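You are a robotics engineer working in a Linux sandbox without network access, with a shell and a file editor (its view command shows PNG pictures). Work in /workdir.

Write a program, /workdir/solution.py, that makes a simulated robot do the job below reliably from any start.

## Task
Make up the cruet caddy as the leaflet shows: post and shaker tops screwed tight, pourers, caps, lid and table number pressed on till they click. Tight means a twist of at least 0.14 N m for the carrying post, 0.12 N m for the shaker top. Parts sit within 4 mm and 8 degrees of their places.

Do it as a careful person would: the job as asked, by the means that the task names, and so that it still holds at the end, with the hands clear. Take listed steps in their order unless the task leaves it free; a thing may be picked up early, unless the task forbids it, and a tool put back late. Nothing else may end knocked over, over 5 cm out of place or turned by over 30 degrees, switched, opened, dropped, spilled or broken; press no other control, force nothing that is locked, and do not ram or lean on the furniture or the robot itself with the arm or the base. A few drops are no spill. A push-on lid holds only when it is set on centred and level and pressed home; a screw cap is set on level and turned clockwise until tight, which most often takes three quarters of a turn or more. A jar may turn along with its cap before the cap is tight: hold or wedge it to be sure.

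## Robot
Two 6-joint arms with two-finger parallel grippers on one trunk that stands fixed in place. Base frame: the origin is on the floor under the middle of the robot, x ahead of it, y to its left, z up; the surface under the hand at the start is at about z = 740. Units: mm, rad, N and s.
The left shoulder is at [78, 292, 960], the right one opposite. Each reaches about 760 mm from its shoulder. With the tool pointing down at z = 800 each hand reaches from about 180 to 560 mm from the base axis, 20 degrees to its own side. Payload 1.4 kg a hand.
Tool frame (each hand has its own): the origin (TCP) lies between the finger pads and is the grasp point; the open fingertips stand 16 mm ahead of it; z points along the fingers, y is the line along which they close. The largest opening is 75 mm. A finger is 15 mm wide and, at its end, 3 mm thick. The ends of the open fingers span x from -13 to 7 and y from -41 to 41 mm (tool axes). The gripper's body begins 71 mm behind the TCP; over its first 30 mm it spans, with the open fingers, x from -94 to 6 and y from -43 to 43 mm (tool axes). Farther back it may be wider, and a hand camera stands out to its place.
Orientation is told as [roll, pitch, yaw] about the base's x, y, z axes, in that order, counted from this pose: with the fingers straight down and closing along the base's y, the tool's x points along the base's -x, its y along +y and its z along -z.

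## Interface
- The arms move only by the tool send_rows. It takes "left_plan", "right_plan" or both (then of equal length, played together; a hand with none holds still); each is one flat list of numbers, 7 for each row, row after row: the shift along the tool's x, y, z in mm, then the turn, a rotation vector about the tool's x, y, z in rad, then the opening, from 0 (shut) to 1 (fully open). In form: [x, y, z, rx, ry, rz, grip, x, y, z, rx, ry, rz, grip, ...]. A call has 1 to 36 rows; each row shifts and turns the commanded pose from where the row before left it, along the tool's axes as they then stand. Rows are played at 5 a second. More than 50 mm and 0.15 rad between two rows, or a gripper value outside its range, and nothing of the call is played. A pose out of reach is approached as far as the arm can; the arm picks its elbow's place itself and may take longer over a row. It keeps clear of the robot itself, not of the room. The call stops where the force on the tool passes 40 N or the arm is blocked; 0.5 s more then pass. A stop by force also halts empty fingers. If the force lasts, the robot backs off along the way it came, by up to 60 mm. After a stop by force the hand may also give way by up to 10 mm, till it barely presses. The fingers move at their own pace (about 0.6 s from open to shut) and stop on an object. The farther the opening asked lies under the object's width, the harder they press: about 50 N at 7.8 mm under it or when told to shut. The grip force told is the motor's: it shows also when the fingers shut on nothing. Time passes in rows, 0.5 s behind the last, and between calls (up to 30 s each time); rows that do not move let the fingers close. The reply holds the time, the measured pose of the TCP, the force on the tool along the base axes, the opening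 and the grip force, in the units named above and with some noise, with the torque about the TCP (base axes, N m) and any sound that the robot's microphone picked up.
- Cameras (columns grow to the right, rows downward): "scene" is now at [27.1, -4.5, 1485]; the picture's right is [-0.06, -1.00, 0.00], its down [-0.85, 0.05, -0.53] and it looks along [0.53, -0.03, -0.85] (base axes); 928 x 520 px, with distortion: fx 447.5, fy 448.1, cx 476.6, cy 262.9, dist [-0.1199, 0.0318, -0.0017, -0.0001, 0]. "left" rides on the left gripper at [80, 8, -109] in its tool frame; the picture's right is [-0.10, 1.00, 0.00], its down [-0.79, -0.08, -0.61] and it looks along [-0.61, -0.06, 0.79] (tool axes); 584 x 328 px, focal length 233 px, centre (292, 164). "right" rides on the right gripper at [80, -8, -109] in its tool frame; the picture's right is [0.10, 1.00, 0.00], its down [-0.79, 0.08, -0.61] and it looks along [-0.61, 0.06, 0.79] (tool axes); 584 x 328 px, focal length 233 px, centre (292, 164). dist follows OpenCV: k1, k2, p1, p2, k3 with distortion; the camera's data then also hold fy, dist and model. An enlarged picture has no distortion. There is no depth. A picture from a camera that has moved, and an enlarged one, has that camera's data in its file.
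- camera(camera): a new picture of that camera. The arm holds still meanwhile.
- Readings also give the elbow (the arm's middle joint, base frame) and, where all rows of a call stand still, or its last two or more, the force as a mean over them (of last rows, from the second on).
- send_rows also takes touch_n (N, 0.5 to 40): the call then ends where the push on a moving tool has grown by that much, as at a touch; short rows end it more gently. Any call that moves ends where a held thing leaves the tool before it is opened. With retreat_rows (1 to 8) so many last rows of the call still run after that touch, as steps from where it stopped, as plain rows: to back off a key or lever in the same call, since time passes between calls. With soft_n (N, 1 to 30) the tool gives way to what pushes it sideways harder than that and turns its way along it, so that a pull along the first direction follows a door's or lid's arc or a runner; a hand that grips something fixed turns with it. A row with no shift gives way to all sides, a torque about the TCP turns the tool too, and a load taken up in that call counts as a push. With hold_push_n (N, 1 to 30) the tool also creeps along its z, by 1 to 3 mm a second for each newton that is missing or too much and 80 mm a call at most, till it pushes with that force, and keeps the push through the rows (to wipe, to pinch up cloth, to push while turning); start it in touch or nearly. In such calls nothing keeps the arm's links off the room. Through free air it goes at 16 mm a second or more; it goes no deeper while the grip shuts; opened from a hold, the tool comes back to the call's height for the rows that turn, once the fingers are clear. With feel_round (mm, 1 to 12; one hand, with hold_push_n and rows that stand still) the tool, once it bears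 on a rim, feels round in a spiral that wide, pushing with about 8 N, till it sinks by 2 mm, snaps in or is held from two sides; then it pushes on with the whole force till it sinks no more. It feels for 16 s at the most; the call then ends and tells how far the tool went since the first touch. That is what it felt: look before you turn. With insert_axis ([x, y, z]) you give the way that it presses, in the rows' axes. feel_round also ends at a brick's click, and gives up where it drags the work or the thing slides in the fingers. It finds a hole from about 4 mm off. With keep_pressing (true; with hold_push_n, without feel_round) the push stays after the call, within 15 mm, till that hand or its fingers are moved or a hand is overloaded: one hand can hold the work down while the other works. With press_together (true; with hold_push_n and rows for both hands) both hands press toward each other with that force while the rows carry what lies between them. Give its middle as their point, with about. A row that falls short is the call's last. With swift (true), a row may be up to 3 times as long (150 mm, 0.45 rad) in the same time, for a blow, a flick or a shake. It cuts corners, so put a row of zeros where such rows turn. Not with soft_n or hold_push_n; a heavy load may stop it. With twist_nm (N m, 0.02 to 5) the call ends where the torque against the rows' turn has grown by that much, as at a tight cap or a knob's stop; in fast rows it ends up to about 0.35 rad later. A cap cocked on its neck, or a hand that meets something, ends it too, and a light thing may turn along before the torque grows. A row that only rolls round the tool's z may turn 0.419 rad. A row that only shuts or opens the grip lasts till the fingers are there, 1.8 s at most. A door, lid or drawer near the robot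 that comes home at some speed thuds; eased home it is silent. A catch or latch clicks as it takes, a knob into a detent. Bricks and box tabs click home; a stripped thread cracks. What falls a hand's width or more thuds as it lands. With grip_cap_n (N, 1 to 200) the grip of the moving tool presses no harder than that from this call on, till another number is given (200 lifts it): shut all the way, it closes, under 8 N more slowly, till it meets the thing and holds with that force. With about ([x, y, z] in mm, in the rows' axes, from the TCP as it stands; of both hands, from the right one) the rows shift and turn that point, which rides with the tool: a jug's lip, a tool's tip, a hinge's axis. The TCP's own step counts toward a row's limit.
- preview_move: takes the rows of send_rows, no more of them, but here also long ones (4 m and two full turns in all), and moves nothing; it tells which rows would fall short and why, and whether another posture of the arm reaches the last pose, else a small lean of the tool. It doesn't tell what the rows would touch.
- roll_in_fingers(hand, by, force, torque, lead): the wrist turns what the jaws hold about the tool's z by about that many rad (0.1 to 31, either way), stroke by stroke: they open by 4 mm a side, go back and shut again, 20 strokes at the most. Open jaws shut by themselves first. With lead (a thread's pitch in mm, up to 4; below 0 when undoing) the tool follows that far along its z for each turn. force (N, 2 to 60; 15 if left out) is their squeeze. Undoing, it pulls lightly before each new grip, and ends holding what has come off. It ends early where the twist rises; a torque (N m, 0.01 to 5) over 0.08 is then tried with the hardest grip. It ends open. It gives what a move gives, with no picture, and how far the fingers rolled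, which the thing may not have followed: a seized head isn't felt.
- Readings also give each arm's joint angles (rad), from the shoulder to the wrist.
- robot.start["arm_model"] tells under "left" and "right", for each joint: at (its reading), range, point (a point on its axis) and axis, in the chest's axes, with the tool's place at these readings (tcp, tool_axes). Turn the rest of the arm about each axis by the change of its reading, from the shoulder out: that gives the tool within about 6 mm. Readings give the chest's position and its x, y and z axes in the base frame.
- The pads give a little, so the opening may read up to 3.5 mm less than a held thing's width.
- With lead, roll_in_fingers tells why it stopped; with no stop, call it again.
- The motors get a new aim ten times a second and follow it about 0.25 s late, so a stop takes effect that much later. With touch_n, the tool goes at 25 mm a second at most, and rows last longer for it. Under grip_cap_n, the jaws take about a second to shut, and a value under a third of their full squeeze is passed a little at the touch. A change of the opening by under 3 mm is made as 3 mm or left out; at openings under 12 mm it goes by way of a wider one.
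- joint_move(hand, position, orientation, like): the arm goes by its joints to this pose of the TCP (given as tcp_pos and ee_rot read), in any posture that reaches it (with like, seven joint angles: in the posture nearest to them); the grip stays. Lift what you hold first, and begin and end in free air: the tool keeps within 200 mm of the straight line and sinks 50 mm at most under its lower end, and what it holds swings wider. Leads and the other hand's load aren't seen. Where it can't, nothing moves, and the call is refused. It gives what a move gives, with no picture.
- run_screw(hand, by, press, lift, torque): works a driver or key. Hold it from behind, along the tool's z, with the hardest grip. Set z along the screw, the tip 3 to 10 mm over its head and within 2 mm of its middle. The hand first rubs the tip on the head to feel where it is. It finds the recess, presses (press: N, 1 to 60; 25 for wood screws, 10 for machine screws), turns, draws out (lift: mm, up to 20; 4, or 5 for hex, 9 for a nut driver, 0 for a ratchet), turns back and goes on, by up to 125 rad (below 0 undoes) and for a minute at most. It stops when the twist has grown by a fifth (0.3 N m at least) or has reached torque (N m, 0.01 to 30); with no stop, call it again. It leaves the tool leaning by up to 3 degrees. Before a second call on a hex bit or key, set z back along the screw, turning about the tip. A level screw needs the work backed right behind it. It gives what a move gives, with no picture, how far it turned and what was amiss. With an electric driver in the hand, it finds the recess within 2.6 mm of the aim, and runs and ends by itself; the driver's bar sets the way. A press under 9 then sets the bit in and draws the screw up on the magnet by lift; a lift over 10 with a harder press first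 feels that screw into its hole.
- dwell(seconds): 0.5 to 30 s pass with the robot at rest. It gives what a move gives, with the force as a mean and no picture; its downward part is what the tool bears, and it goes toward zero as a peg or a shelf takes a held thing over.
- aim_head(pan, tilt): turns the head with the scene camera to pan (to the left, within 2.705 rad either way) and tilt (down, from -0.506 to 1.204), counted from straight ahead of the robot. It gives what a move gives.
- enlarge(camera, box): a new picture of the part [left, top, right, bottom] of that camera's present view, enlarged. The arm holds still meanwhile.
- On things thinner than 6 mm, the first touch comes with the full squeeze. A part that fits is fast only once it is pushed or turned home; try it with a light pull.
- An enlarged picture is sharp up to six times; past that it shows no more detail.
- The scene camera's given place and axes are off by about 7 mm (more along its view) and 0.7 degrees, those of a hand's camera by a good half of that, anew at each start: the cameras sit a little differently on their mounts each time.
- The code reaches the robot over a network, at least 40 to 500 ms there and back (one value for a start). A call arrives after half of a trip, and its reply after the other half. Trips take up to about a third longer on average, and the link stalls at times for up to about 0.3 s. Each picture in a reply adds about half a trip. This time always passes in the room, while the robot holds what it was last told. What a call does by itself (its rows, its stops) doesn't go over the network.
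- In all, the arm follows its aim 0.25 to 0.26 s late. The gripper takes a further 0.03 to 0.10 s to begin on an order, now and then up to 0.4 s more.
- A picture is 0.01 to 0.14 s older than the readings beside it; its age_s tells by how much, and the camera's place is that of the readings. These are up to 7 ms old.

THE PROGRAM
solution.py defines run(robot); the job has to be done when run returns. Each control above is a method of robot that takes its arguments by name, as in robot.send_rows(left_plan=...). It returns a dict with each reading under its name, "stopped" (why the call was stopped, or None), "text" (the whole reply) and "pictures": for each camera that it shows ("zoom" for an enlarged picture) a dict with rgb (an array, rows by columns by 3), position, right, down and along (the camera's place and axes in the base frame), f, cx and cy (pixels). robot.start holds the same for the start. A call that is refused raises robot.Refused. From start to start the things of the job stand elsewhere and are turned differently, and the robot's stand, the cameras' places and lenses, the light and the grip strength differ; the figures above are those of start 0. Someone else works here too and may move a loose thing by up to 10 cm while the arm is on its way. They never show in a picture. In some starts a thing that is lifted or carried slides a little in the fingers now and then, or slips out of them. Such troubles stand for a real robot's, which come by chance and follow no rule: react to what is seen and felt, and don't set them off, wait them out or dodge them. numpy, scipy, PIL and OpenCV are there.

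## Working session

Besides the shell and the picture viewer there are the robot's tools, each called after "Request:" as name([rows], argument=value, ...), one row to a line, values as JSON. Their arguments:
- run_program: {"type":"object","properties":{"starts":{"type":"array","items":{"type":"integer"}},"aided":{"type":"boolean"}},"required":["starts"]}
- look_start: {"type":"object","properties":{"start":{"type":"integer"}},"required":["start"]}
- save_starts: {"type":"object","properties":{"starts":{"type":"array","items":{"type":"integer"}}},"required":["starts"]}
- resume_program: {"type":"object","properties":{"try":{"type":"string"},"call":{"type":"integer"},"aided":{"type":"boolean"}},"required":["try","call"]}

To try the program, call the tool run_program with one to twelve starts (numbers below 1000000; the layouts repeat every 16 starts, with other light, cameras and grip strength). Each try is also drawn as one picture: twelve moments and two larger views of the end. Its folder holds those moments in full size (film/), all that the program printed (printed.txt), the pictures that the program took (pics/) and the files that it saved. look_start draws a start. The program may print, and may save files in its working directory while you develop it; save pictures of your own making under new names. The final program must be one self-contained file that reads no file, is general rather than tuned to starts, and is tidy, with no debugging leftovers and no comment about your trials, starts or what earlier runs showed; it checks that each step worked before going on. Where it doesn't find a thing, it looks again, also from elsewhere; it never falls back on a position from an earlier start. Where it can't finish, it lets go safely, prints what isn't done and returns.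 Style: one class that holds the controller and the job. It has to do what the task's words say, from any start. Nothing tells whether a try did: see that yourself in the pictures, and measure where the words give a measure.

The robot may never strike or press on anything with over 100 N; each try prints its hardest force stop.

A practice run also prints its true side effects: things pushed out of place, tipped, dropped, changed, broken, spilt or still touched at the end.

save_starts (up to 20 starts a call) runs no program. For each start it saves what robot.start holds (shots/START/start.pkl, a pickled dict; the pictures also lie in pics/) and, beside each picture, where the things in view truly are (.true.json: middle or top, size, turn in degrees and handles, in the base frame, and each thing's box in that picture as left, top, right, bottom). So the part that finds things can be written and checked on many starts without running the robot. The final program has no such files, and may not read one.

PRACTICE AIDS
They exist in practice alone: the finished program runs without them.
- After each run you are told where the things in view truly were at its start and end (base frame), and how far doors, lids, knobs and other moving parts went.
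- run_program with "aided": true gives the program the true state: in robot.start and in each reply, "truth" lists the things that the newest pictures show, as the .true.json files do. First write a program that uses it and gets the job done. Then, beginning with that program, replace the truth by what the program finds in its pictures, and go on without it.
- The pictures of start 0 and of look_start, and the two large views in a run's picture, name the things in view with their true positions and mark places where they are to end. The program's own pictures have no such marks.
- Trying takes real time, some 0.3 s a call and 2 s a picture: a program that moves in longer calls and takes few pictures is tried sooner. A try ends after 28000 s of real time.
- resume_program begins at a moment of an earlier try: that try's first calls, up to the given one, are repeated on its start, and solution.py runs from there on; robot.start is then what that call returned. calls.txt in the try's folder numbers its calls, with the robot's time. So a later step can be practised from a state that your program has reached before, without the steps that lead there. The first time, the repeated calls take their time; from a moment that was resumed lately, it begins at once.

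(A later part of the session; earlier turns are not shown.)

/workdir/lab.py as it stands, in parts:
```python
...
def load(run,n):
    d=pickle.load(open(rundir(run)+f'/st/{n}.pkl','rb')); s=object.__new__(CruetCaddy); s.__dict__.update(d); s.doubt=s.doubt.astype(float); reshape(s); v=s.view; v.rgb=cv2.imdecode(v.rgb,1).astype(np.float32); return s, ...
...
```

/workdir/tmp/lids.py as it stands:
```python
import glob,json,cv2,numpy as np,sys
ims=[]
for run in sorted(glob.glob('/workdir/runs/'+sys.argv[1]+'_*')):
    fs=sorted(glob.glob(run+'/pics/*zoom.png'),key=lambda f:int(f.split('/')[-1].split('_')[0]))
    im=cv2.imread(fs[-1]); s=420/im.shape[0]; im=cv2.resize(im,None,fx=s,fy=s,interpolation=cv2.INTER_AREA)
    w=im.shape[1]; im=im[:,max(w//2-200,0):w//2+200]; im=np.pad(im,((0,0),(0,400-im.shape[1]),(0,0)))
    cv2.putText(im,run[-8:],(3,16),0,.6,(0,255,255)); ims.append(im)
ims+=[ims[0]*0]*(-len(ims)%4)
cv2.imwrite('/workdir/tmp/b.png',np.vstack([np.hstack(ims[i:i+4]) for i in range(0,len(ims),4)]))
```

View /workdir/tmp/b.png

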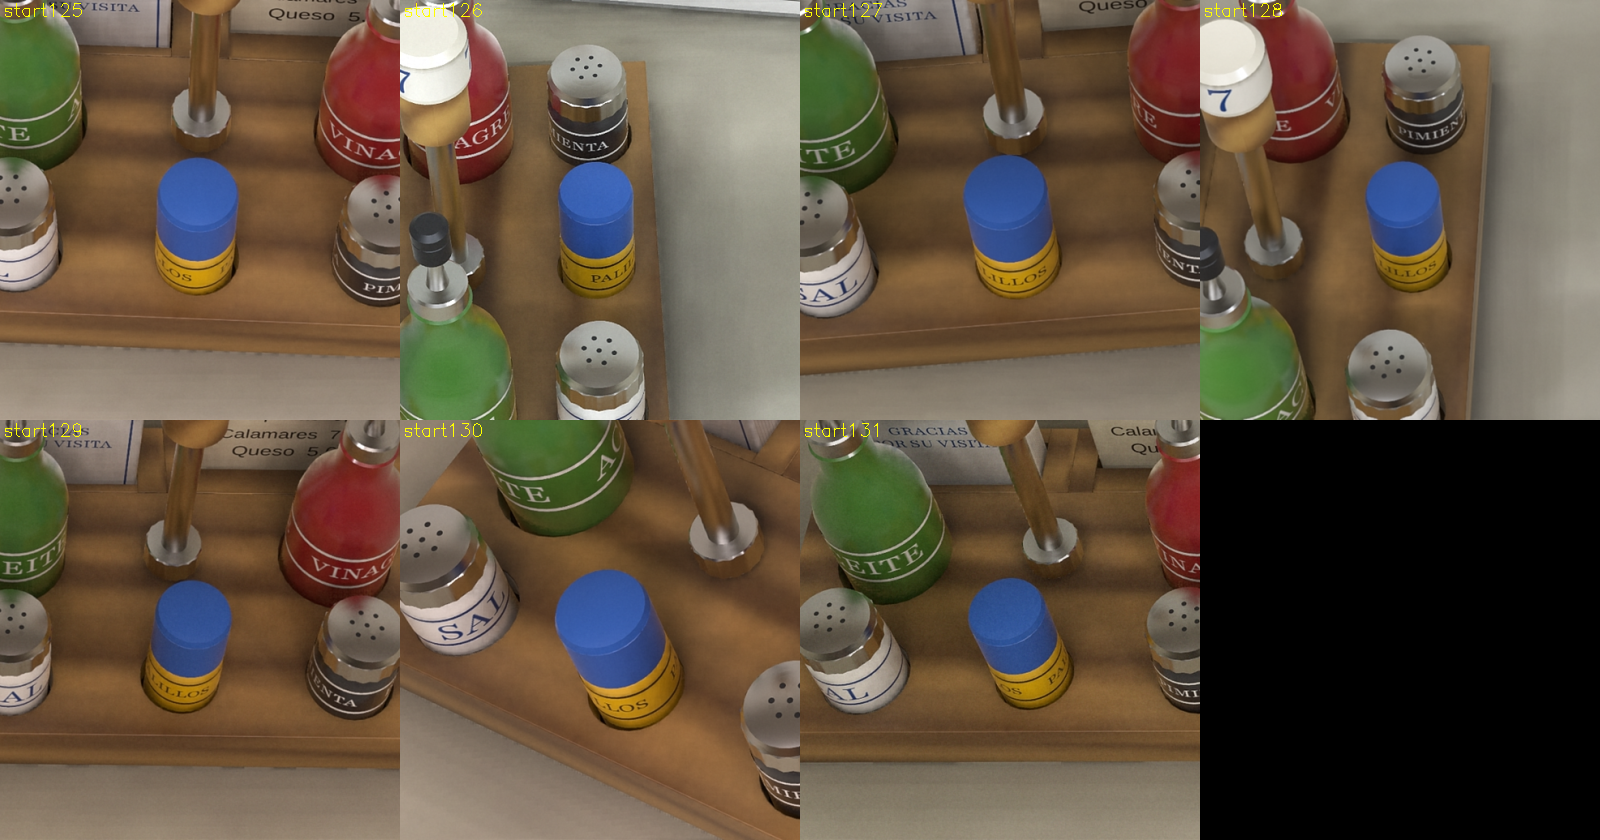

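View /workdir/tmp/c.png

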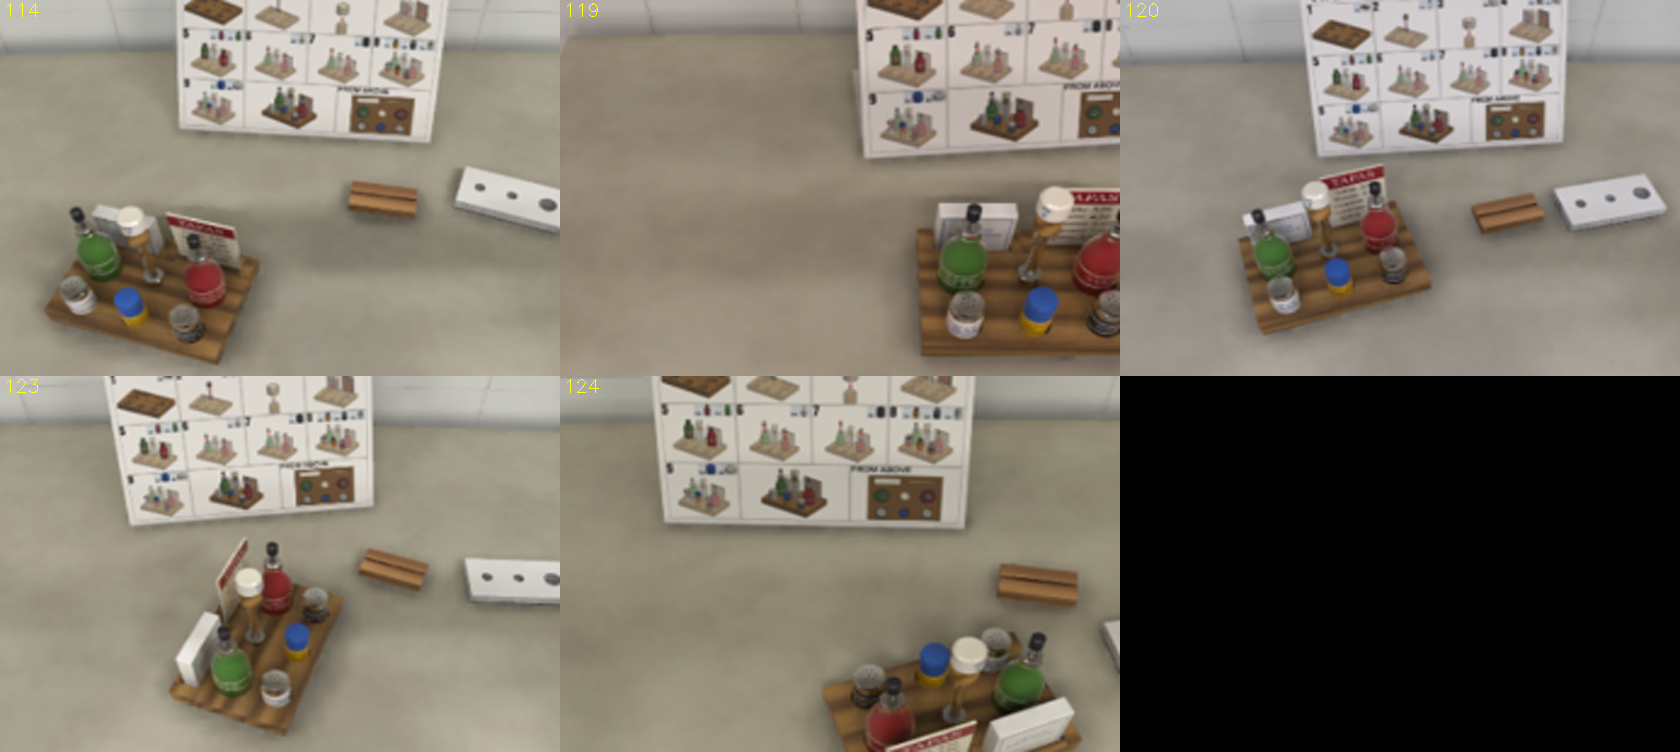

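```bash
cd /workdir; cat src/k_screw.py; sed -n 1,101p src/a_head.py
```

```text
    # ---- Screwing -----------------------------------------------------------------------------

    def circle(self, thing, arc, start, end):
        return levelled(thing.pose) @ turn(Z, np.linspace(start, end, int(abs(end - start) / 0.06) + 2)) @ arc.grasp

    def arc_angle(self, thing, arc):
        """Where on its arc the hand is."""
        spin = inverse(levelled(thing.pose)) @ self.tool(arc.hand) @ inverse(arc.grasp)
        middle = (arc.start + arc.end) / 2
        return middle + wrapped(heading(spin[:3, 0]) - middle)

    def twist(self, thing, arc, force, torque, pace):
        """Turns the gripped part clockwise to the end of the arc; tells whether the torque stopped it first."""
        hand, seat, (pitch, length) = arc.hand, self.seats[thing.name], THREADS[thing.kind]
        start = self.arc_angle(thing, arc)
        self.bear(hand, self.arms[hand].reading, PINCH, force)
        way = self.circle(thing, arc, start, arc.end)
        way = shift((self.tool(hand)[2, 3] - way[0, 2, 3]) * Z) @ way
        stopped = self.follow(hand, way, pace, force, twist_nm=torque)["stopped"]
        before, seat.turned = seat.turned, seat.turned + start - self.arc_angle(thing, arc)
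        sunk = np.minimum(np.array([before, seat.turned]) * pitch / (2 * np.pi), length)
        thing.pose = shift((sunk[0] - sunk[1]) * Z) @ thing.pose
        return "torque" in str(stopped)

    def stroke(self, thing, arc, late, again):
        """One stroke, so many rad after the thread should have ended; tells whether the torque stopped it.

        Near the end a shaker is wedged in its hole, so that it does not turn along.
        """
        hand, force, torque = arc.hand, -12.0 * Z, 0.3 if again else 0.2
        if thing.kind == "top":
            torque = 0.2 if late < 5 else 0.16
            if late + arc.start - arc.end > -0.6:
                force = -16 * Z + 5 * unit((self.things["block"].pose[:3, 3] - thing.pose[:3, 3]) * [1, 1, 0])
        self.follow(hand, self.circle(thing, arc, self.arc_angle(thing, arc), arc.start), 24.0)
        self.settle(hand, self.circle(thing, arc, arc.start, arc.end)[0], PINCH, 4.0, 4 * DEG)
        self.see_landmarks(self.picture(hand))
        self.locate(self.close_up(hand, [thing], 15), thing, (0, 3))
        self.settle(hand, self.circle(thing, arc, arc.start, arc.end)[0], PINCH, 0.9)
        self.grip(hand, thing)
        stopped = self.twist(thing, arc, force, torque, 8.0 if again else 14.0)
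        self.ease(hand)
        self.set_opening(hand, arc.opening)
        self.jostle(self.things["block"], BLOCK_SLIDE)
        self.jostle(thing, spread(0.4, 0.3))
        return stopped

    def screw(self, thing):
        """Turns a part that sits on its thread clockwise till the torque keeps stopping it at the thread's end."""
        seat, (pitch, length), arc = self.seats[thing.name], THREADS[thing.kind], self.best_arc(thing)
        whole, stopped, stops = 2 * np.pi * length / pitch, False, []
        if not self.reach(arc.hand, thing, turn(Z, arc.way_in) @ arc.grasp, arc.opening):
            raise Setback(f"the {thing.name} has moved")
        for _ in range(int((max(whole - seat.turned, 0) + 7) / (arc.start - arc.end)) + 4):
            stopped = self.stroke(thing, arc, seat.turned - whole, stopped)
            if stopped:
                stops.append(seat.turned - whole)
            stuck = stopped and len(stops) > 1 and stops[-1] - stops[-2] < 0.7
            seat.fast = sum(late > -0.35 for late in stops) > 2 or (stuck and stops[-2] > -0.35 and stops[-1] > 0)
            if seat.fast:
                break
        self.follow(arc.hand, self.circle(thing, arc, self.arc_angle(thing, arc), arc.way_in), 24.0)
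        self.withdraw(arc.hand)
        self.jostle(thing, spread([0, 0, 1.5], 0))
        if not seat.fast:
            self.inspect(thing)
            if self.offset(thing)[2, 3] > -0.4 * length:
                thing.base = None
                raise Setback(f"the {thing.name} has not taken the thread")
            seat.fast = stuck and self.offset(thing)[2, 3] < 1.2 - length

"""Makes up the cruet caddy in the order of its leaflet, with two soft arms and three cameras."""
import re
from itertools import product
from types import SimpleNamespace as Record

import cv2
import numpy as np
from scipy.ndimage import gaussian_filter1d, maximum_filter, minimum_filter
from scipy.sparse.csgraph import dijkstra
from scipy.spatial import ConvexHull
from scipy.spatial.transform import Rotation

# ---------------------------------------------------------------------------------------------
# Poses: 4 x 4 matrices, in mm and rad. Most functions also take stacks of them.
# ---------------------------------------------------------------------------------------------
TABLE = 740.0
X, Y, Z = np.eye(3)
DEG = np.pi / 180
DOWN = np.diag([-1.0, 1.0, -1.0, 1.0])


def unit(v):
    return v / np.maximum(np.linalg.norm(v, axis=-1, keepdims=True), 1e-9)


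def shift(v):
    v = np.asarray(v, float)
    pose = np.broadcast_to(np.eye(4), v.shape[:-1] + (4, 4)).copy()
    pose[..., :3, 3] = v
    return pose


def turn(axis, angle=1.0):
    v = np.asarray(axis, float) * np.asarray(angle, float)[..., None]
    pose = shift(np.zeros(v.shape))
    pose[..., :3, :3] = Rotation.from_rotvec(v.reshape(-1, 3)).as_matrix().reshape(v.shape + (3,))
    return pose


def inverse(pose):
    back = pose.copy()
    back[..., :3, :3] = np.swapaxes(pose[..., :3, :3], -1, -2)
    back[..., :3, 3] = -np.einsum("...ji,...j->...i", pose[..., :3, :3], pose[..., :3, 3])
    return back


def carry(pose, points):
    """Points of a pose's own frame, told in the outer frame."""
    points = np.asarray(points, float)
    moved = points @ np.swapaxes(pose[..., :3, :3], -1, -2)
    return moved + (pose[..., None, :3, 3] if points.ndim > 1 else pose[..., :3, 3])


def nudged(pose, step):
    """The pose shifted by step[:3] and turned about its own origin by step[3:], in outer axes."""
    moved = turn(step[..., 3:]) @ pose
    moved[..., :3, 3] = pose[..., :3, 3] + step[..., :3]
    return moved


def step_between(start, end):
    """The step for which nudged(start, step) is end."""
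    spin = end[..., :3, :3] @ np.swapaxes(start[..., :3, :3], -1, -2)
    spin = Rotation.from_matrix(spin.reshape(-1, 3, 3)).as_rotvec().reshape(spin.shape[:-1])
    return np.concatenate([end[..., :3, 3] - start[..., :3, 3], spin], -1)


def angle_between(a, b):
    return np.arccos(np.clip(np.sum(unit(a) * unit(b), -1), -1, 1))


def heading(v):
    return np.arctan2(v[..., 1], v[..., 0])


def wrapped(angle, period=2 * np.pi):
    return (angle + period / 2) % period - period / 2


def lever(start, end):
    """Maps a step of one pose to the step of another that is fixed to it."""
    matrix = np.eye(6)
    matrix[:3, 3:] = np.cross(np.eye(3), end[:3, 3] - start[:3, 3]).T
    return matrix


def in_axes(pose):
    """Maps a step told in a pose's own axes to the outer axes."""
    return np.kron(np.eye(2), pose[:3, :3])


def spread(shifts, turns, axes=np.eye(4)):
    """Covariance of a step, from its deviations in mm and degrees along the given axes."""
    sigma = np.concatenate([np.broadcast_to(shifts, 3), np.broadcast_to(turns, 3) * DEG])
    return in_axes(axes) @ np.diag(sigma ** 2) @ in_axes(axes).T


def changed(record, **fields):
    return Record(**{**vars(record), **fields})
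```

```bash
cd /workdir; rm -rf runs/067_*/pics; cmp solution.py bak/final_4.py && echo same
```

```text
same
```

Request:
run_program(starts=[132,133,134,135,136,137,138])

```text
start 132: the program ran to its end; ended at 5612 s after 2745 calls; force stops 1, the hardest at 45 N; side effects: cruet napkins is still touched; picture: runs/068_start132/film.png
truly, at the start (base frame, mm): cruet caddy block middle [521.0, 164.0, 761.0], turned -88.0 degrees; ceramic oil cruet middle [531.0, 464.0, 796.0], turned -157.0 degrees; ceramic vinegar cruet middle [636.0, 520.0, 796.0], turned 48.0 degrees; salt shaker middle [660.0, 367.0, 771.0], turned 31.0 degrees; pepper shaker middle [351.0, 536.0, 771.0], turned 109.0 degrees; toothpick pot middle [442.0, 343.0, 774.0], turned -78.0 degrees; napkin pack middle [356.0, 243.0, 782.0], turned 73.0 degrees; tapas menu middle [658.0, 33.0, 806.0], turned -78.0 degrees; carrying post middle [497.0, -239.0, 818.0], turned -67.0 degrees; table number middle [369.0, -195.0, 752.0], turned -137.0 degrees; steel pourer middle [574.0, -15.0, 751.0], turned -177.0 degrees; pourer cap middle [411.0, -17.0, 747.0], turned -48.0 degrees; steel pourer middle [589.0, -195.0, 751.0], turned -16.0 degrees; pourer cap middle [317.0, 88.0, 747.0], turned -174.0 degrees; shaker top middle [688.0, 251.0, 749.0], turned -123.0 degrees; shaker top middle [519.0, 337.0, 749.0], turned 28.0 degrees
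truly, at the end (base frame, mm): cruet caddy block middle [238.0, 164.0, 761.0], turned 83.0 degrees; ceramic oil cruet middle [247.0, 112.0, 799.0], turned -45.0 degrees; ceramic vinegar cruet middle [254.0, 211.0, 800.0], turned -154.0 degrees; salt shaker middle [281.0, 82.0, 783.0], turned -176.0 degrees; pepper shaker middle [299.0, 232.0, 783.0], turned 50.0 degrees; toothpick pot middle [297.0, 161.0, 789.0], turned -62.0 degrees; napkin pack middle [176.0, 114.0, 796.0], turned 83.0 degrees; tapas menu middle [179.0, 229.0, 814.0], turned 83.0 degrees; carrying post middle [230.0, 165.0, 844.0], turned 153.0 degrees; table number middle [230.0, 165.0, 919.0], turned 73.0 degrees; steel pourer middle [294.0, 151.0, 832.0], turned -70.0 degrees; pourer cap middle [310.0, 164.0, 843.0], turned -1.0 degrees; steel pourer middle [275.0, 154.0, 834.0], turned 77.0 degrees; pourer cap middle [282.0, 135.0, 846.0], turned 1.0 degrees; shaker top middle [299.0, 232.0, 811.0], turned 10.0 degrees; shaker top middle [281.0, 82.0, 811.0], turned 44.0 degrees
pourer 1: the pourer 1 slipped out of the fingers
lid: the pot does not sit in its place
pot: the left arm did not get where it was going
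the pot does not sit in its place
pot: the left arm did not get where it was going
pot: the pot does not sit in its place
pot: the block is not to be found
pot: the left arm did not get where it was going
pot: the block is not to be found
pot: the block is not to be found
the left arm did not get where it was going
the left arm did not get where it was going
the post does not sit in its place
the vinegar does not sit in its place
the oil does not sit in its place
the pepper does not sit in its place
the salt does not sit in its place
Not done: post, number, menu, napkins, oil, vinegar, pourer 1, pourer 2, cap 1, cap 2, salt, pot, pepper, top 1, top 2, lid

start 133: the program ran to its end; ended at 2628 s after 1877 calls; force stops 0; side effects: none; picture: runs/068_start133/film.png
truly, at the start (base frame, mm): cruet caddy block middle [465.0, 60.0, 761.0], turned -90.0 degrees; ceramic oil cruet middle [498.0, 230.0, 796.0], turned -148.0 degrees; ceramic vinegar cruet middle [217.0, 355.0, 796.0], turned -101.0 degrees; salt shaker middle [310.0, 465.0, 771.0], turned -78.0 degrees; pepper shaker middle [418.0, 253.0, 771.0], turned -111.0 degrees; toothpick pot middle [631.0, 351.0, 774.0], turned -176.0 degrees; napkin pack middle [530.0, -119.0, 782.0], turned -85.0 degrees; tapas menu middle [644.0, -68.0, 806.0], turned -93.0 degrees; carrying post middle [482.0, -321.0, 818.0], turned -85.0 degrees; table number middle [319.0, -421.0, 752.0], turned -101.0 degrees; steel pourer middle [293.0, -124.0, 751.0], turned -139.0 degrees; pourer cap middle [635.0, 41.0, 747.0], turned 70.0 degrees; steel pourer middle [454.0, -106.0, 751.0], turned 53.0 degrees; pourer cap middle [288.0, 127.0, 747.0], turned 91.0 degrees; shaker top middle [643.0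, 192.0, 749.0], turned -70.0 degrees; shaker top middle [545.0, 498.0, 749.0], turned -97.0 degrees
truly, at the end (base frame, mm): cruet caddy block middle [463.0, 59.0, 761.0], turned -90.0 degrees; ceramic oil cruet middle [473.0, 134.0, 808.0], turned -169.0 degrees; ceramic vinegar cruet middle [473.0, -17.0, 808.0], turned 120.0 degrees; salt shaker middle [410.0, 135.0, 783.0], turned 116.0 degrees; pepper shaker middle [410.0, -15.0, 783.0], turned 70.0 degrees; toothpick pot middle [411.0, 57.0, 786.0], turned 154.0 degrees; napkin pack middle [523.0, 118.0, 794.0], turned 90.0 degrees; tapas menu middle [525.0, 3.0, 814.0], turned -90.0 degrees; carrying post middle [471.0, 59.0, 844.0], turned -49.0 degrees; table number middle [471.0, 59.0, 919.0], turned -89.0 degrees; steel pourer middle [473.0, -17.0, 878.0], turned -109.0 degrees; pourer cap middle [473.0, 134.0, 901.0], turned 142.0 degrees; steel pourer middle [473.0, 134.0, 878.0], turned -167.0 degrees; pourer cap middle [473.0, -17.0, 901.0], turned 161.0 degrees; shaker top middle [410.0, -15.0, 811.0], turned -86.0 degrees; shaker top middle [410.0, 135.0, 811.0], turned -133.0 degrees
pourer 2: the pourer 2 is not where it was
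pourer 2: the pourer 2 does not go in
cap 1: the cap 1 is not where it was
The caddy is made up.

start 134: the program ran to its end; ended at 3039 s after 1840 calls; force stops 0; side effects: none; picture: runs/068_start134/film.png
truly, at the start (base frame, mm): cruet caddy block middle [471.0, 55.0, 761.0], turned -95.0 degrees; ceramic oil cruet middle [537.0, 282.0, 796.0], turned 42.0 degrees; ceramic vinegar cruet middle [435.0, 466.0, 796.0], turned -70.0 degrees; salt shaker middle [314.0, 261.0, 771.0], turned 142.0 degrees; pepper shaker middle [614.0, 384.0, 771.0], turned 83.0 degrees; toothpick pot middle [605.0, 135.0, 774.0], turned 21.0 degrees; napkin pack middle [342.0, -347.0, 782.0], turned -171.0 degrees; tapas menu middle [655.0, -107.0, 806.0], turned -104.0 degrees; carrying post middle [566.0, -353.0, 818.0], turned -88.0 degrees; table number middle [479.0, -161.0, 752.0], turned -10.0 degrees; steel pourer middle [760.0, -226.0, 751.0], turned 147.0 degrees; pourer cap middle [389.0, -439.0, 747.0], turned 161.0 degrees; steel pourer middle [572.0, -155.0, 751.0], turned 88.0 degrees; pourer cap middle [491.0, -440.0, 747.0], turned 117.0 degrees; shaker top middle [672.0, 75.0, 749.0], turned -112.0 degrees; shaker top middle [413.0, 288.0, 749.0], turned -89.0 degrees
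truly, at the end (base frame, mm): cruet caddy block middle [472.0, 56.0, 761.0], turned -95.0 degrees; ceramic oil cruet middle [487.0, 129.0, 808.0], turned 0.0 degrees; ceramic vinegar cruet middle [474.0, -18.0, 808.0], turned -173.0 degrees; salt shaker middle [425.0, 136.0, 783.0], turned 25.0 degrees; pepper shaker middle [411.0, -13.0, 783.0], turned 25.0 degrees; toothpick pot middle [419.0, 59.0, 786.0], turned 34.0 degrees; napkin pack middle [538.0, 108.0, 794.0], turned -95.0 degrees; tapas menu middle [528.0, -6.0, 814.0], turned -95.0 degrees; carrying post middle [480.0, 55.0, 844.0], turned -34.0 degrees; table number middle [480.0, 55.0, 919.0], turned 15.0 degrees; steel pourer middle [487.0, 129.0, 878.0], turned 70.0 degrees; pourer cap middle [474.0, -18.0, 901.0], turned 145.0 degrees; steel pourer middle [474.0, -18.0, 878.0], turned -131.0 degrees; pourer cap middle [487.0, 129.0, 901.0], turned -168.0 degrees; shaker top middle [411.0, -13.0, 811.0], turned -133.0 degrees; shaker top middle [425.0, 136.0, 811.0], turned 79.0 degrees
The caddy is made up.

start 135: the program ran to its end; ended at 2489 s after 1729 calls; force stops 0; side effects: none; picture: runs/068_start135/film.png
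truly, at the start (base frame, mm): cruet caddy block middle [465.0, -190.0, 761.0], turned -90.0 degrees; ceramic oil cruet middle [339.0, -141.0, 796.0], turned -4.0 degrees; ceramic vinegar cruet middle [598.0, 36.0, 796.0], turned 100.0 degrees; salt shaker middle [529.0, 188.0, 771.0], turned 113.0 degrees; pepper shaker middle [494.0, 72.0, 771.0], turned -25.0 degrees; toothpick pot middle [600.0, -146.0, 774.0], turned -114.0 degrees; napkin pack middle [315.0, -399.0, 782.0], turned 60.0 degrees; tapas menu middle [583.0, -395.0, 806.0], turned -78.0 degrees; carrying post middle [456.0, -527.0, 818.0], turned -86.0 degrees; table number middle [299.0, -593.0, 752.0], turned 36.0 degrees; steel pourer middle [277.0, -496.0, 751.0], turned 50.0 degrees; pourer cap middle [507.0, -584.0, 747.0], turned -51.0 degrees; steel pourer middle [464.0, -663.0, 751.0], turned -13.0 degrees; pourer cap middle [611.0, -214.0, 747.0], turned -100.0 degrees; shaker top middle [264.0, -117.0, 749.0], turned -23.0 degrees; shaker top middle [679.0, 50.0, 749.0], turned -13.0 degrees
truly, at the end (base frame, mm): cruet caddy block middle [466.0, -190.0, 761.0], turned -90.0 degrees; ceramic oil cruet middle [473.0, -114.0, 808.0], turned 57.0 degrees; ceramic vinegar cruet middle [474.0, -263.0, 808.0], turned 103.0 degrees; salt shaker middle [411.0, -113.0, 783.0], turned 97.0 degrees; pepper shaker middle [410.0, -264.0, 783.0], turned -86.0 degrees; toothpick pot middle [413.0, -189.0, 786.0], turned -175.0 degrees; napkin pack middle [527.0, -131.0, 794.0], turned 90.0 degrees; tapas menu middle [522.0, -248.0, 814.0], turned 90.0 degrees; carrying post middle [474.0, -190.0, 844.0], turned -40.0 degrees; table number middle [474.0, -190.0, 919.0], turned 93.0 degrees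; steel pourer middle [474.0, -263.0, 878.0], turned 168.0 degrees; pourer cap middle [474.0, -263.0, 901.0], turned 169.0 degrees; steel pourer middle [473.0, -114.0, 878.0], turned 122.0 degrees; pourer cap middle [473.0, -114.0, 901.0], turned 137.0 degrees; shaker top middle [410.0, -264.0, 811.0], turned -19.0 degrees; shaker top middle [411.0, -113.0, 811.0], turned -73.0 degrees
The caddy is made up.

start 136: the program ran to its end; ended at 2482 s after 1847 calls; force stops 0; side effects: none; picture: runs/068_start136/film.png
truly, at the start (base frame, mm): cruet caddy block middle [528.0, 59.0, 761.0], turned -82.0 degrees; ceramic oil cruet middle [682.0, 136.0, 796.0], turned -145.0 degrees; ceramic vinegar cruet middle [555.0, 490.0, 796.0], turned 79.0 degrees; salt shaker middle [447.0, 471.0, 771.0], turned -145.0 degrees; pepper shaker middle [329.0, 265.0, 771.0], turned 127.0 degrees; toothpick pot middle [688.0, 317.0, 774.0], turned -129.0 degrees; napkin pack middle [504.0, -321.0, 782.0], turned -57.0 degrees; tapas menu middle [591.0, -145.0, 806.0], turned -87.0 degrees; carrying post middle [634.0, -359.0, 818.0], turned -77.0 degrees; table number middle [356.0, -173.0, 752.0], turned -32.0 degrees; steel pourer middle [386.0, -66.0, 751.0], turned 11.0 degrees; pourer cap middle [697.0, 6.0, 747.0], turned -180.0 degrees; steel pourer middle [339.0, -249.0, 751.0], turned 76.0 degrees; pourer cap middle [691.0, -126.0, 747.0], turned -21.0 degrees; shaker top middle [365.0, 22.0, 749.0], turned -143.0 degrees; shaker top middle [643.0, 236.0, 749.0], turned 19.0 degrees
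truly, at the end (base frame, mm): cruet caddy block middle [487.0, 87.0, 761.0], turned -72.0 degrees; ceramic oil cruet middle [472.0, 160.0, 808.0], turned -119.0 degrees; ceramic vinegar cruet middle [520.0, 17.0, 808.0], turned 32.0 degrees; salt shaker middle [413.0, 141.0, 783.0], turned -63.0 degrees; pepper shaker middle [458.0, 0.0, 783.0], turned -142.0 degrees; toothpick pot middle [437.0, 70.0, 786.0], turned -155.0 degrees; napkin pack middle [527.0, 160.0, 794.0], turned -72.0 degrees; tapas menu middle [568.0, 53.0, 814.0], turned -72.0 degrees; carrying post middle [495.0, 90.0, 844.0], turned -31.0 degrees; table number middle [495.0, 90.0, 919.0], turned -7.0 degrees; steel pourer middle [520.0, 17.0, 878.0], turned -138.0 degrees; pourer cap middle [520.0, 17.0, 901.0], turned 147.0 degrees; steel pourer middle [472.0, 160.0, 878.0], turned -126.0 degrees; pourer cap middle [472.0, 160.0, 901.0], turned -116.0 degrees; shaker top middle [413.0, 141.0, 811.0], turned -171.0 degrees; shaker top middle [458.0, 0.0, 811.0], turned -25.0 degrees
cap 2: the cap 2 is not where it was
The caddy is made up.

start 137: the program ran to its end; ended at 1857 s after 1485 calls; force stops 0; side effects: none; picture: runs/068_start137/film.png
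truly, at the start (base frame, mm): cruet caddy block middle [520.0, 241.0, 761.0], turned -174.0 degrees; ceramic oil cruet middle [516.0, 632.0, 796.0], turned 146.0 degrees; ceramic vinegar cruet middle [534.0, 441.0, 796.0], turned 150.0 degrees; salt shaker middle [211.0, 326.0, 771.0], turned -15.0 degrees; pepper shaker middle [328.0, 306.0, 771.0], turned -172.0 degrees; toothpick pot middle [319.0, 594.0, 774.0], turned -146.0 degrees; napkin pack middle [327.0, 218.0, 782.0], turned 173.0 degrees; tapas menu middle [575.0, 6.0, 806.0], turned -89.0 degrees; carrying post middle [458.0, -182.0, 818.0], turned -94.0 degrees; table number middle [264.0, -94.0, 752.0], turned 148.0 degrees; steel pourer middle [614.0, -265.0, 751.0], turned -130.0 degrees; pourer cap middle [338.0, -30.0, 747.0], turned -153.0 degrees; steel pourer middle [545.0, 111.0, 751.0], turned 162.0 degrees; pourer cap middle [460.0, 95.0, 747.0], turned -47.0 degrees; shaker top middle [398.0, 81.0, 749.0], turned 11.0 degrees; shaker top middle [444.0, 482.0, 749.0], turned 39.0 degrees
truly, at the end (base frame, mm): cruet caddy block middle [520.0, 241.0, 761.0], turned -174.0 degrees; ceramic oil cruet middle [595.0, 241.0, 808.0], turned 97.0 degrees; ceramic vinegar cruet middle [448.0, 227.0, 808.0], turned 130.0 degrees; salt shaker middle [589.0, 302.0, 783.0], turned 48.0 degrees; pepper shaker middle [440.0, 286.0, 783.0], turned -36.0 degrees; toothpick pot middle [514.0, 294.0, 786.0], turned -116.0 degrees; napkin pack middle [585.0, 185.0, 794.0], turned -174.0 degrees; tapas menu middle [469.0, 175.0, 814.0], turned 6.0 degrees; carrying post middle [521.0, 233.0, 844.0], turned -44.0 degrees; table number middle [521.0, 233.0, 919.0], turned -137.0 degrees; steel pourer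 middle [448.0, 227.0, 878.0], turned -87.0 degrees; pourer cap middle [447.0, 227.0, 902.0], turned -167.0 degrees; steel pourer middle [595.0, 241.0, 878.0], turned 123.0 degrees; pourer cap middle [595.0, 241.0, 901.0], turned 126.0 degrees; shaker top middle [589.0, 302.0, 811.0], turned 167.0 degrees; shaker top middle [440.0, 286.0, 811.0], turned -20.0 degrees
The caddy is made up.

start 138: the program ran to its end; ended at 2400 s after 1873 calls; force stops 0; side effects: none; picture: runs/068_start138/film.png
truly, at the start (base frame, mm): cruet caddy block middle [556.0, 156.0, 761.0], turned -86.0 degrees; ceramic oil cruet middle [343.0, 206.0, 796.0], turned 112.0 degrees; ceramic vinegar cruet middle [501.0, 407.0, 796.0], turned 120.0 degrees; salt shaker middle [386.0, 386.0, 771.0], turned -127.0 degrees; pepper shaker middle [459.0, 607.0, 771.0], turned 117.0 degrees; toothpick pot middle [505.0, 509.0, 774.0], turned -149.0 degrees; napkin pack middle [431.0, -140.0, 782.0], turned 40.0 degrees; tapas menu middle [594.0, -45.0, 806.0], turned -81.0 degrees; carrying post middle [567.0, -256.0, 818.0], turned -87.0 degrees; table number middle [292.0, -214.0, 752.0], turned 79.0 degrees; steel pourer middle [477.0, -63.0, 751.0], turned -178.0 degrees; pourer cap middle [714.0, -316.0, 747.0], turned 24.0 degrees; steel pourer middle [670.0, -96.0, 751.0], turned -174.0 degrees; pourer cap middle [412.0, 108.0, 747.0], turned -27.0 degrees; shaker top middle [365.0, 483.0, 749.0], turned -166.0 degrees; shaker top middle [620.0, 352.0, 749.0], turned 90.0 degrees
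truly, at the end (base frame, mm): cruet caddy block middle [526.0, 139.0, 761.0], turned -82.0 degrees; ceramic oil cruet middle [525.0, 214.0, 808.0], turned 141.0 degrees; ceramic vinegar cruet middle [546.0, 65.0, 808.0], turned 64.0 degrees; salt shaker middle [462.0, 206.0, 783.0], turned -156.0 degrees; pepper shaker middle [484.0, 57.0, 783.0], turned 177.0 degrees; toothpick pot middle [474.0, 131.0, 786.0], turned -180.0 degrees; napkin pack middle [580.0, 203.0, 794.0], turned 98.0 degrees; tapas menu middle [590.0, 90.0, 814.0], turned -82.0 degrees; carrying post middle [534.0, 140.0, 844.0], turned -51.0 degrees; table number middle [534.0, 140.0, 919.0], turned 126.0 degrees; steel pourer middle [525.0, 214.0, 878.0], turned 97.0 degrees; pourer cap middle [525.0, 214.0, 901.0], turned -156.0 degrees; steel pourer middle [546.0, 65.0, 878.0], turned 170.0 degrees; pourer cap middle [546.0, 65.0, 901.0], turned 140.0 degrees; shaker top middle [462.0, 206.0, 811.0], turned 75.0 degrees; shaker top middle [484.0, 57.0, 811.0], turned 60.0 degrees
The caddy is made up.
```

```bash
cd /workdir; python3 tmp/lids.py 068; cp tmp/b.png tmp/lids068.png; T=runs/068_start132; ls $T/film; ./py tmp/track.py 068_132 "[470,164,800]" 1900 5612 170 48
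```

```text
00_0s.png
01_106s.png
02_239s.png
03_607s.png
04_1040s.png
05_1425s.png
06_1943s.png
07_2663s.png
08_3476s.png
09_4287s.png
10_5001s.png
11_5612s.png
331
```

View /workdir/runs/068_start132/film.png

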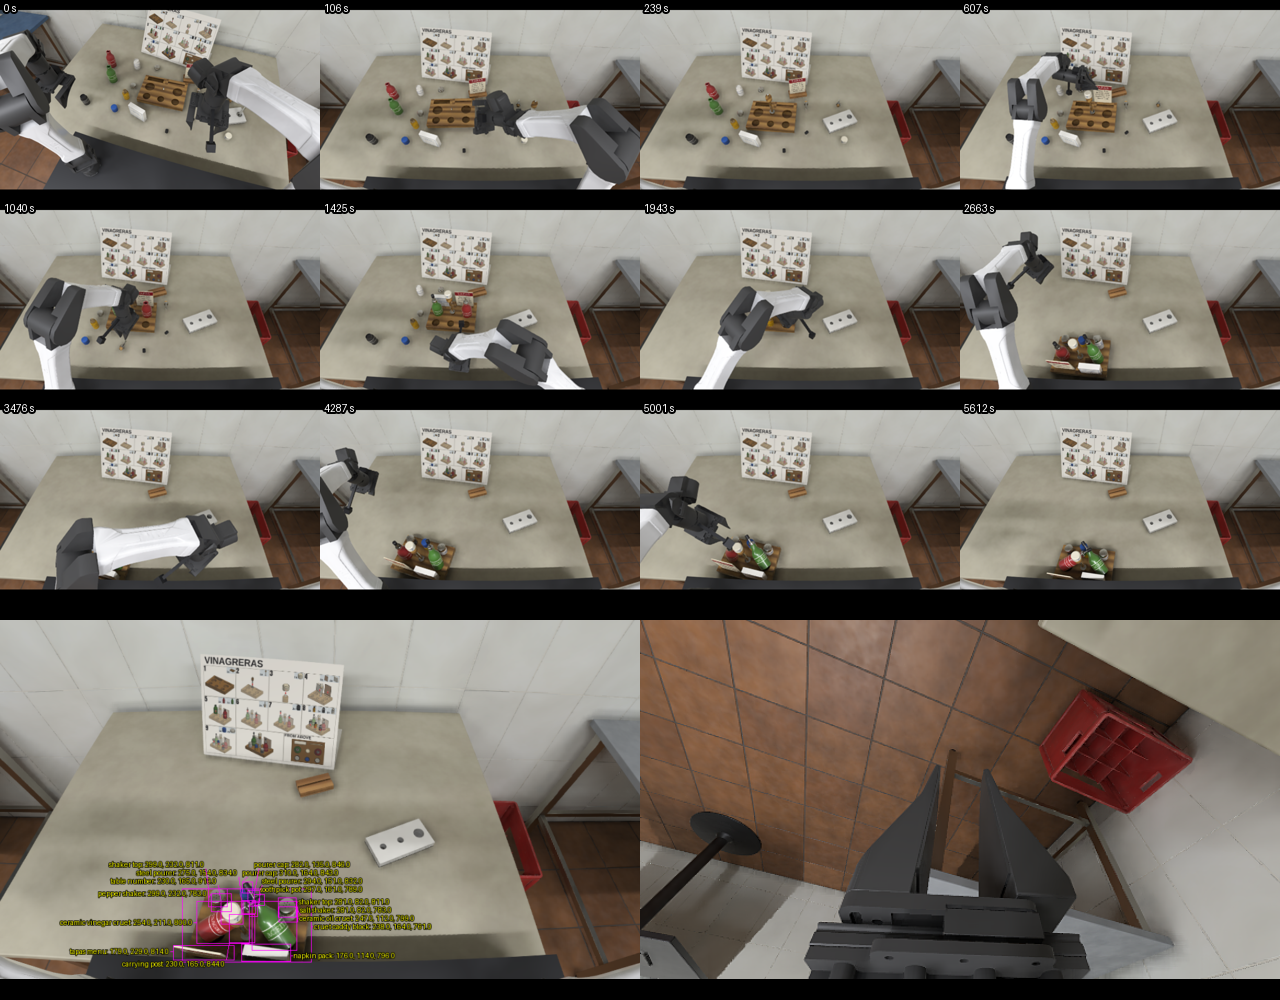

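View /workdir/tmp/lids068.png

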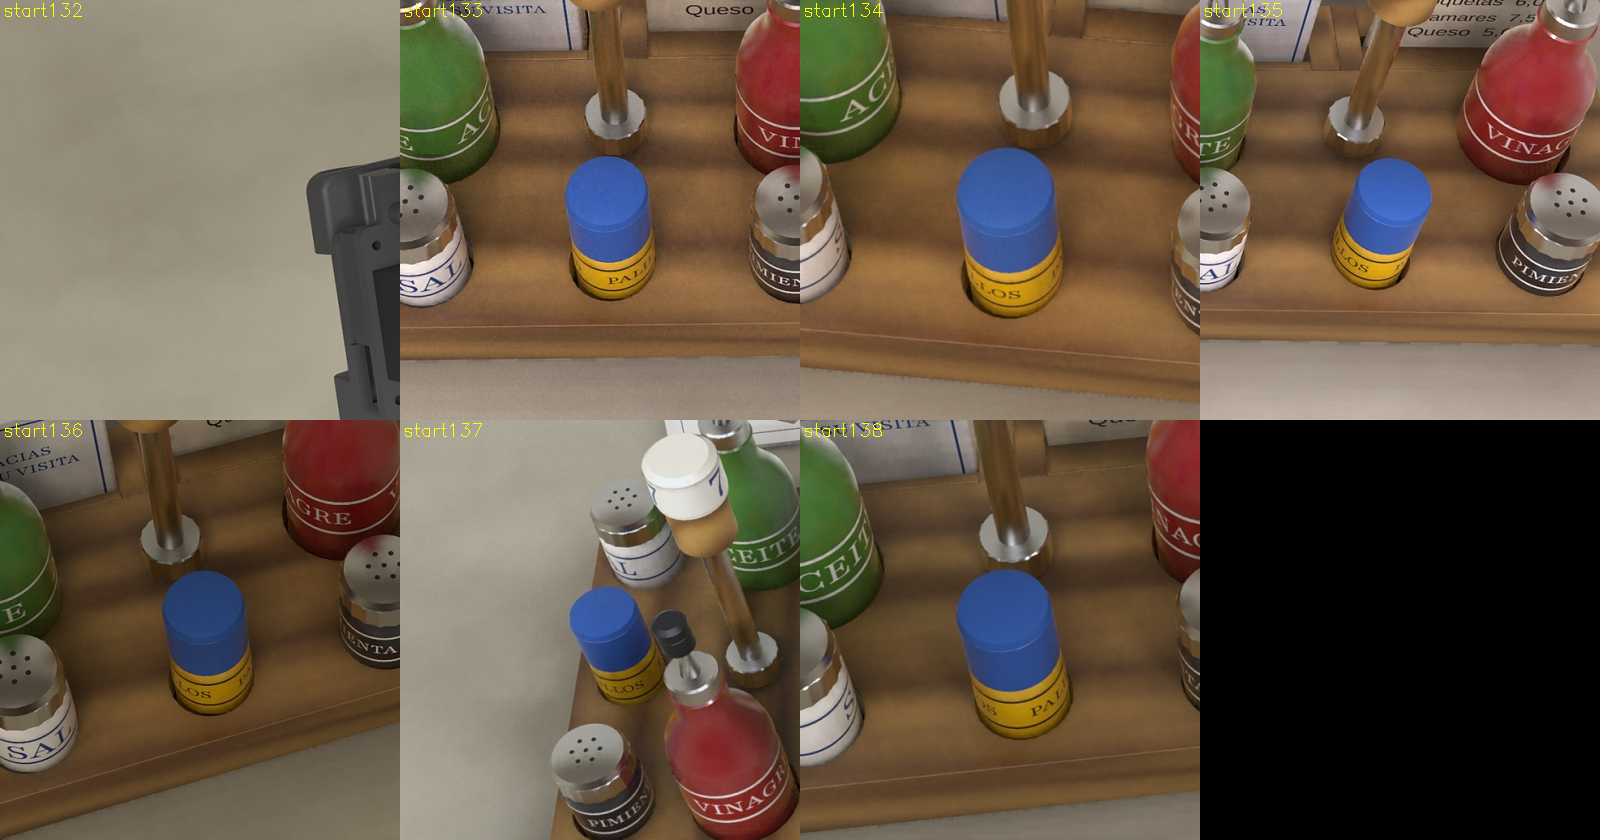

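```bash
cd /workdir; ./py tmp/track.py 068_132 "[460,164,800]" 2000 2700 130 48; cp tmp/a.png tmp/d.png
```

```text
92
```

View /workdir/tmp/d.png

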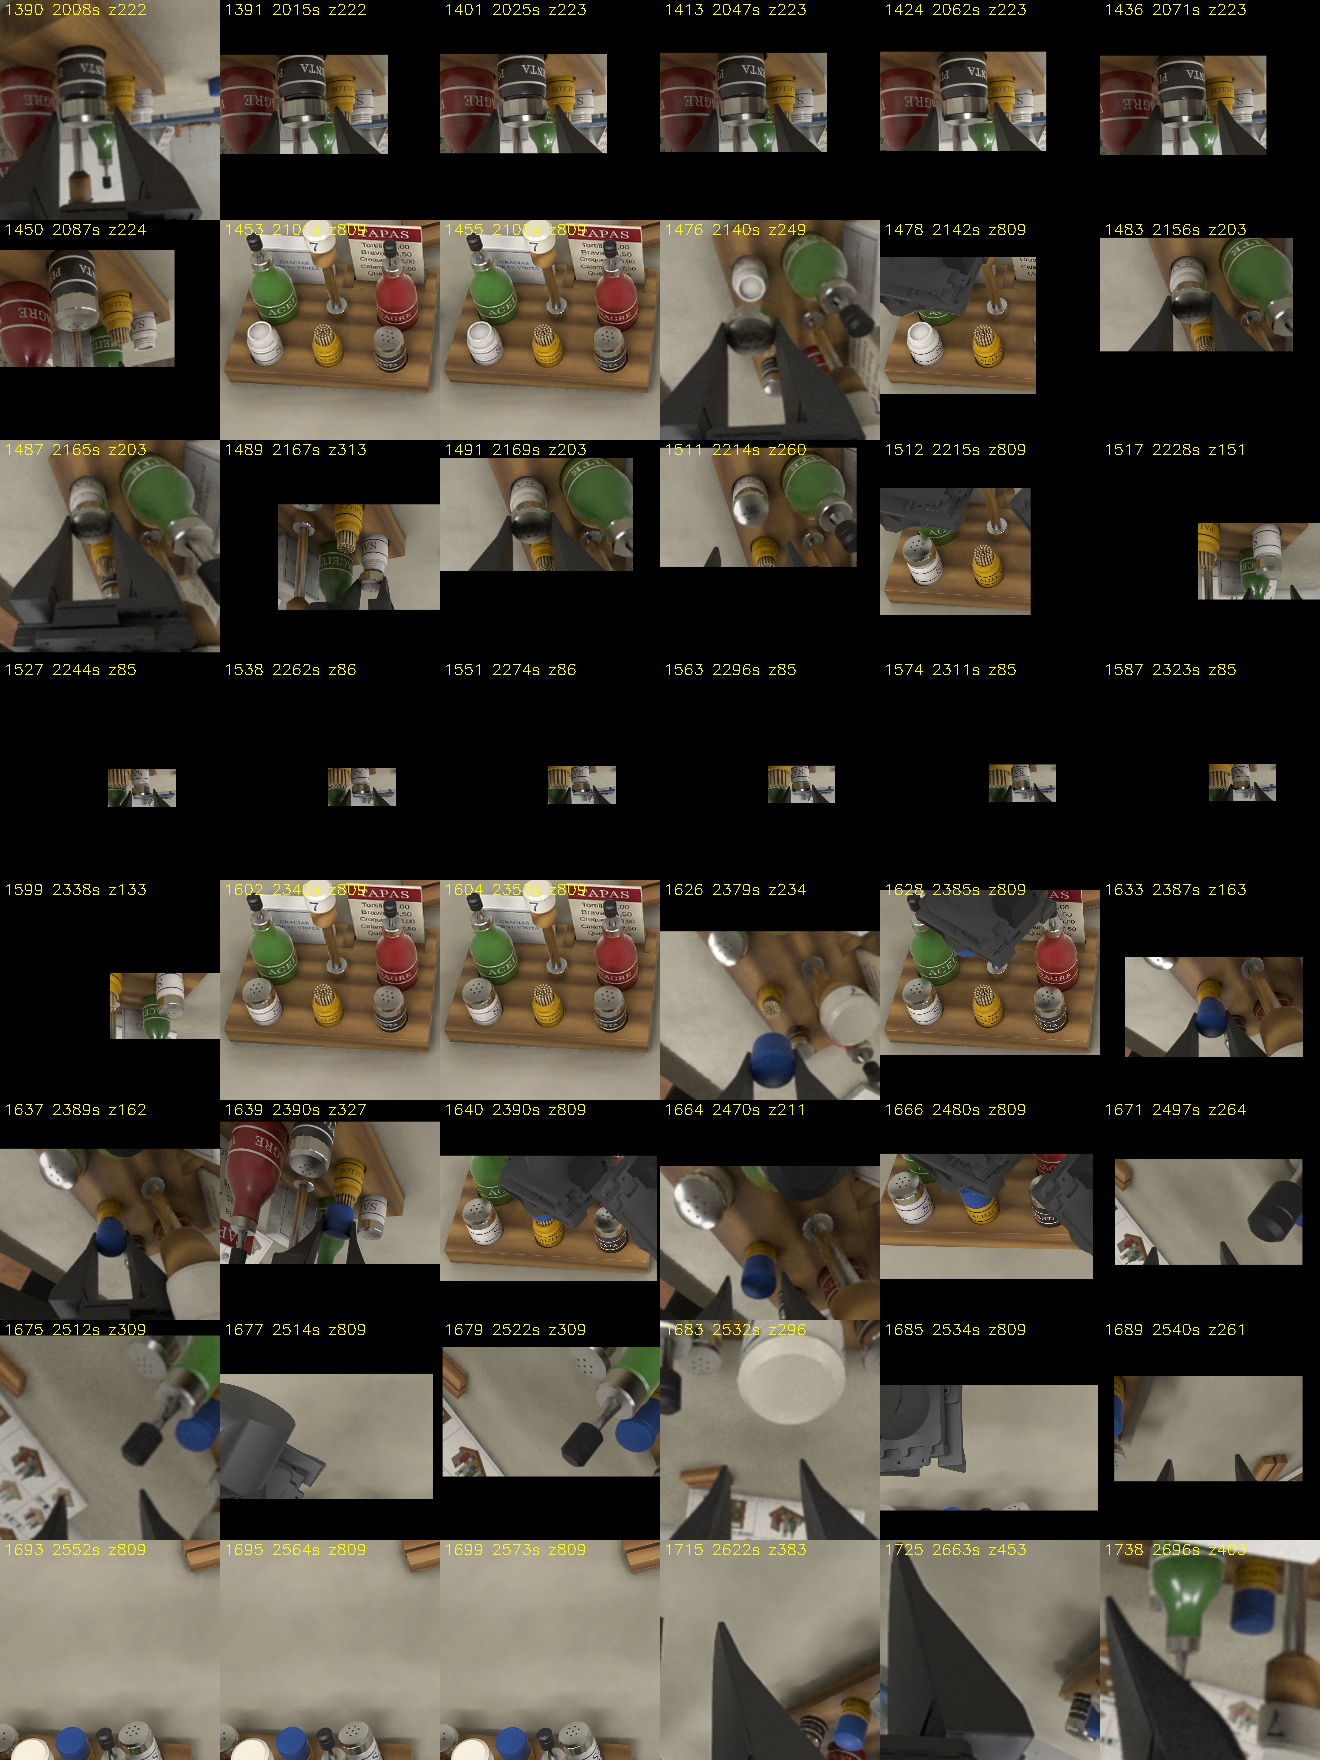

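```bash
cd /workdir; sed -n '1658,1676p' runs/068_start132/calls.txt | tr '\n' ';'; python3 - <<'E'
import glob,json,cv2,numpy as np
ims=[]
for f in sorted(glob.glob('/workdir/runs/068_start132/pics/*.png'),key=lambda f:int(f.split('/')[-1].split('_')[0])):
    n=int(f.split('/')[-1].split('_')[0])
    if 1638<=n<=1678:
        j=json.load(open(f[:-3]+'json')); print(f.split('/')[-1],np.round(j['position']),np.round(j['along'],2))
        im=cv2.resize(cv2.imread(f),(500,281),interpolation=cv2.INTER_AREA); cv2.putText(im,f.split('/')[-1],(3,16),0,.6,(0,255,255)); ims.append(im)
ims+=[ims[0]*0]*(-len(ims)%3)
cv2.imwrite('/workdir/tmp/b.png',np.vstack([np.hstack(ims[i:i+3]) for i in range(0,len(ims),3)]))
E
cmp solution.py bak/final_4.py && echo unchanged; grep -n "open(\|truth\|pickle\|start [0-9]" solution.py | head
```

```text
1658 2457.9 s send_rows;1659 2459.1 s dwell;1660 2459.4 s camera;1661 2460.1 s enlarge;1662 2468.9 s send_rows;1663 2470.1 s dwell;1664 2470.3 s camera;1665 2471.2 s enlarge;1666 2480.1 s send_rows;1667 2486.2 s send_rows;1668 2487.5 s dwell;1669 2487.7 s camera;1670 2488.2 s enlarge;1671 2497.3 s send_rows;1672 2498.5 s dwell;1673 2498.7 s camera;1674 2499.4 s enlarge;1675 2512.2 s send_rows;1676 2513.4 s dwell;1638_right.png [284. -95. 958.] [ 0.48  0.87 -0.11]
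1639_zoom.png [284. -95. 958.] [ 0.48  0.87 -0.11]
1640_zoom.png [  33.    0. 1492.] [ 0.61  0.   -0.79]
1641_zoom.png [511. 227. 946.] [-0.44 -0.53 -0.73]
1664_left.png [ 503.  236. 1018.] [-0.47 -0.54 -0.7 ]
1665_zoom.png [ 503.  236. 1018.] [-0.47 -0.54 -0.7 ]
1666_zoom.png [  34.    0. 1492.] [ 0.61  0.   -0.79]
1670_left.png [257.  89. 968.] [ 0.84  0.39 -0.38]
1671_zoom.png [257.  89. 968.] [ 0.84  0.39 -0.38]
1672_zoom.png [  33.    0. 1492.] [ 0.61  0.   -0.79]
1675_left.png [208.  71. 987.] [ 0.81  0.5  -0.32]
1676_zoom.png [208.  71. 987.] [ 0.81  0.5  -0.32]
1677_zoom.png [  33.    0. 1492.] [ 0.61  0.   -0.79]
1678_left.png [208.  71. 987.] [ 0.81  0.5  -0.32]
unchanged
```

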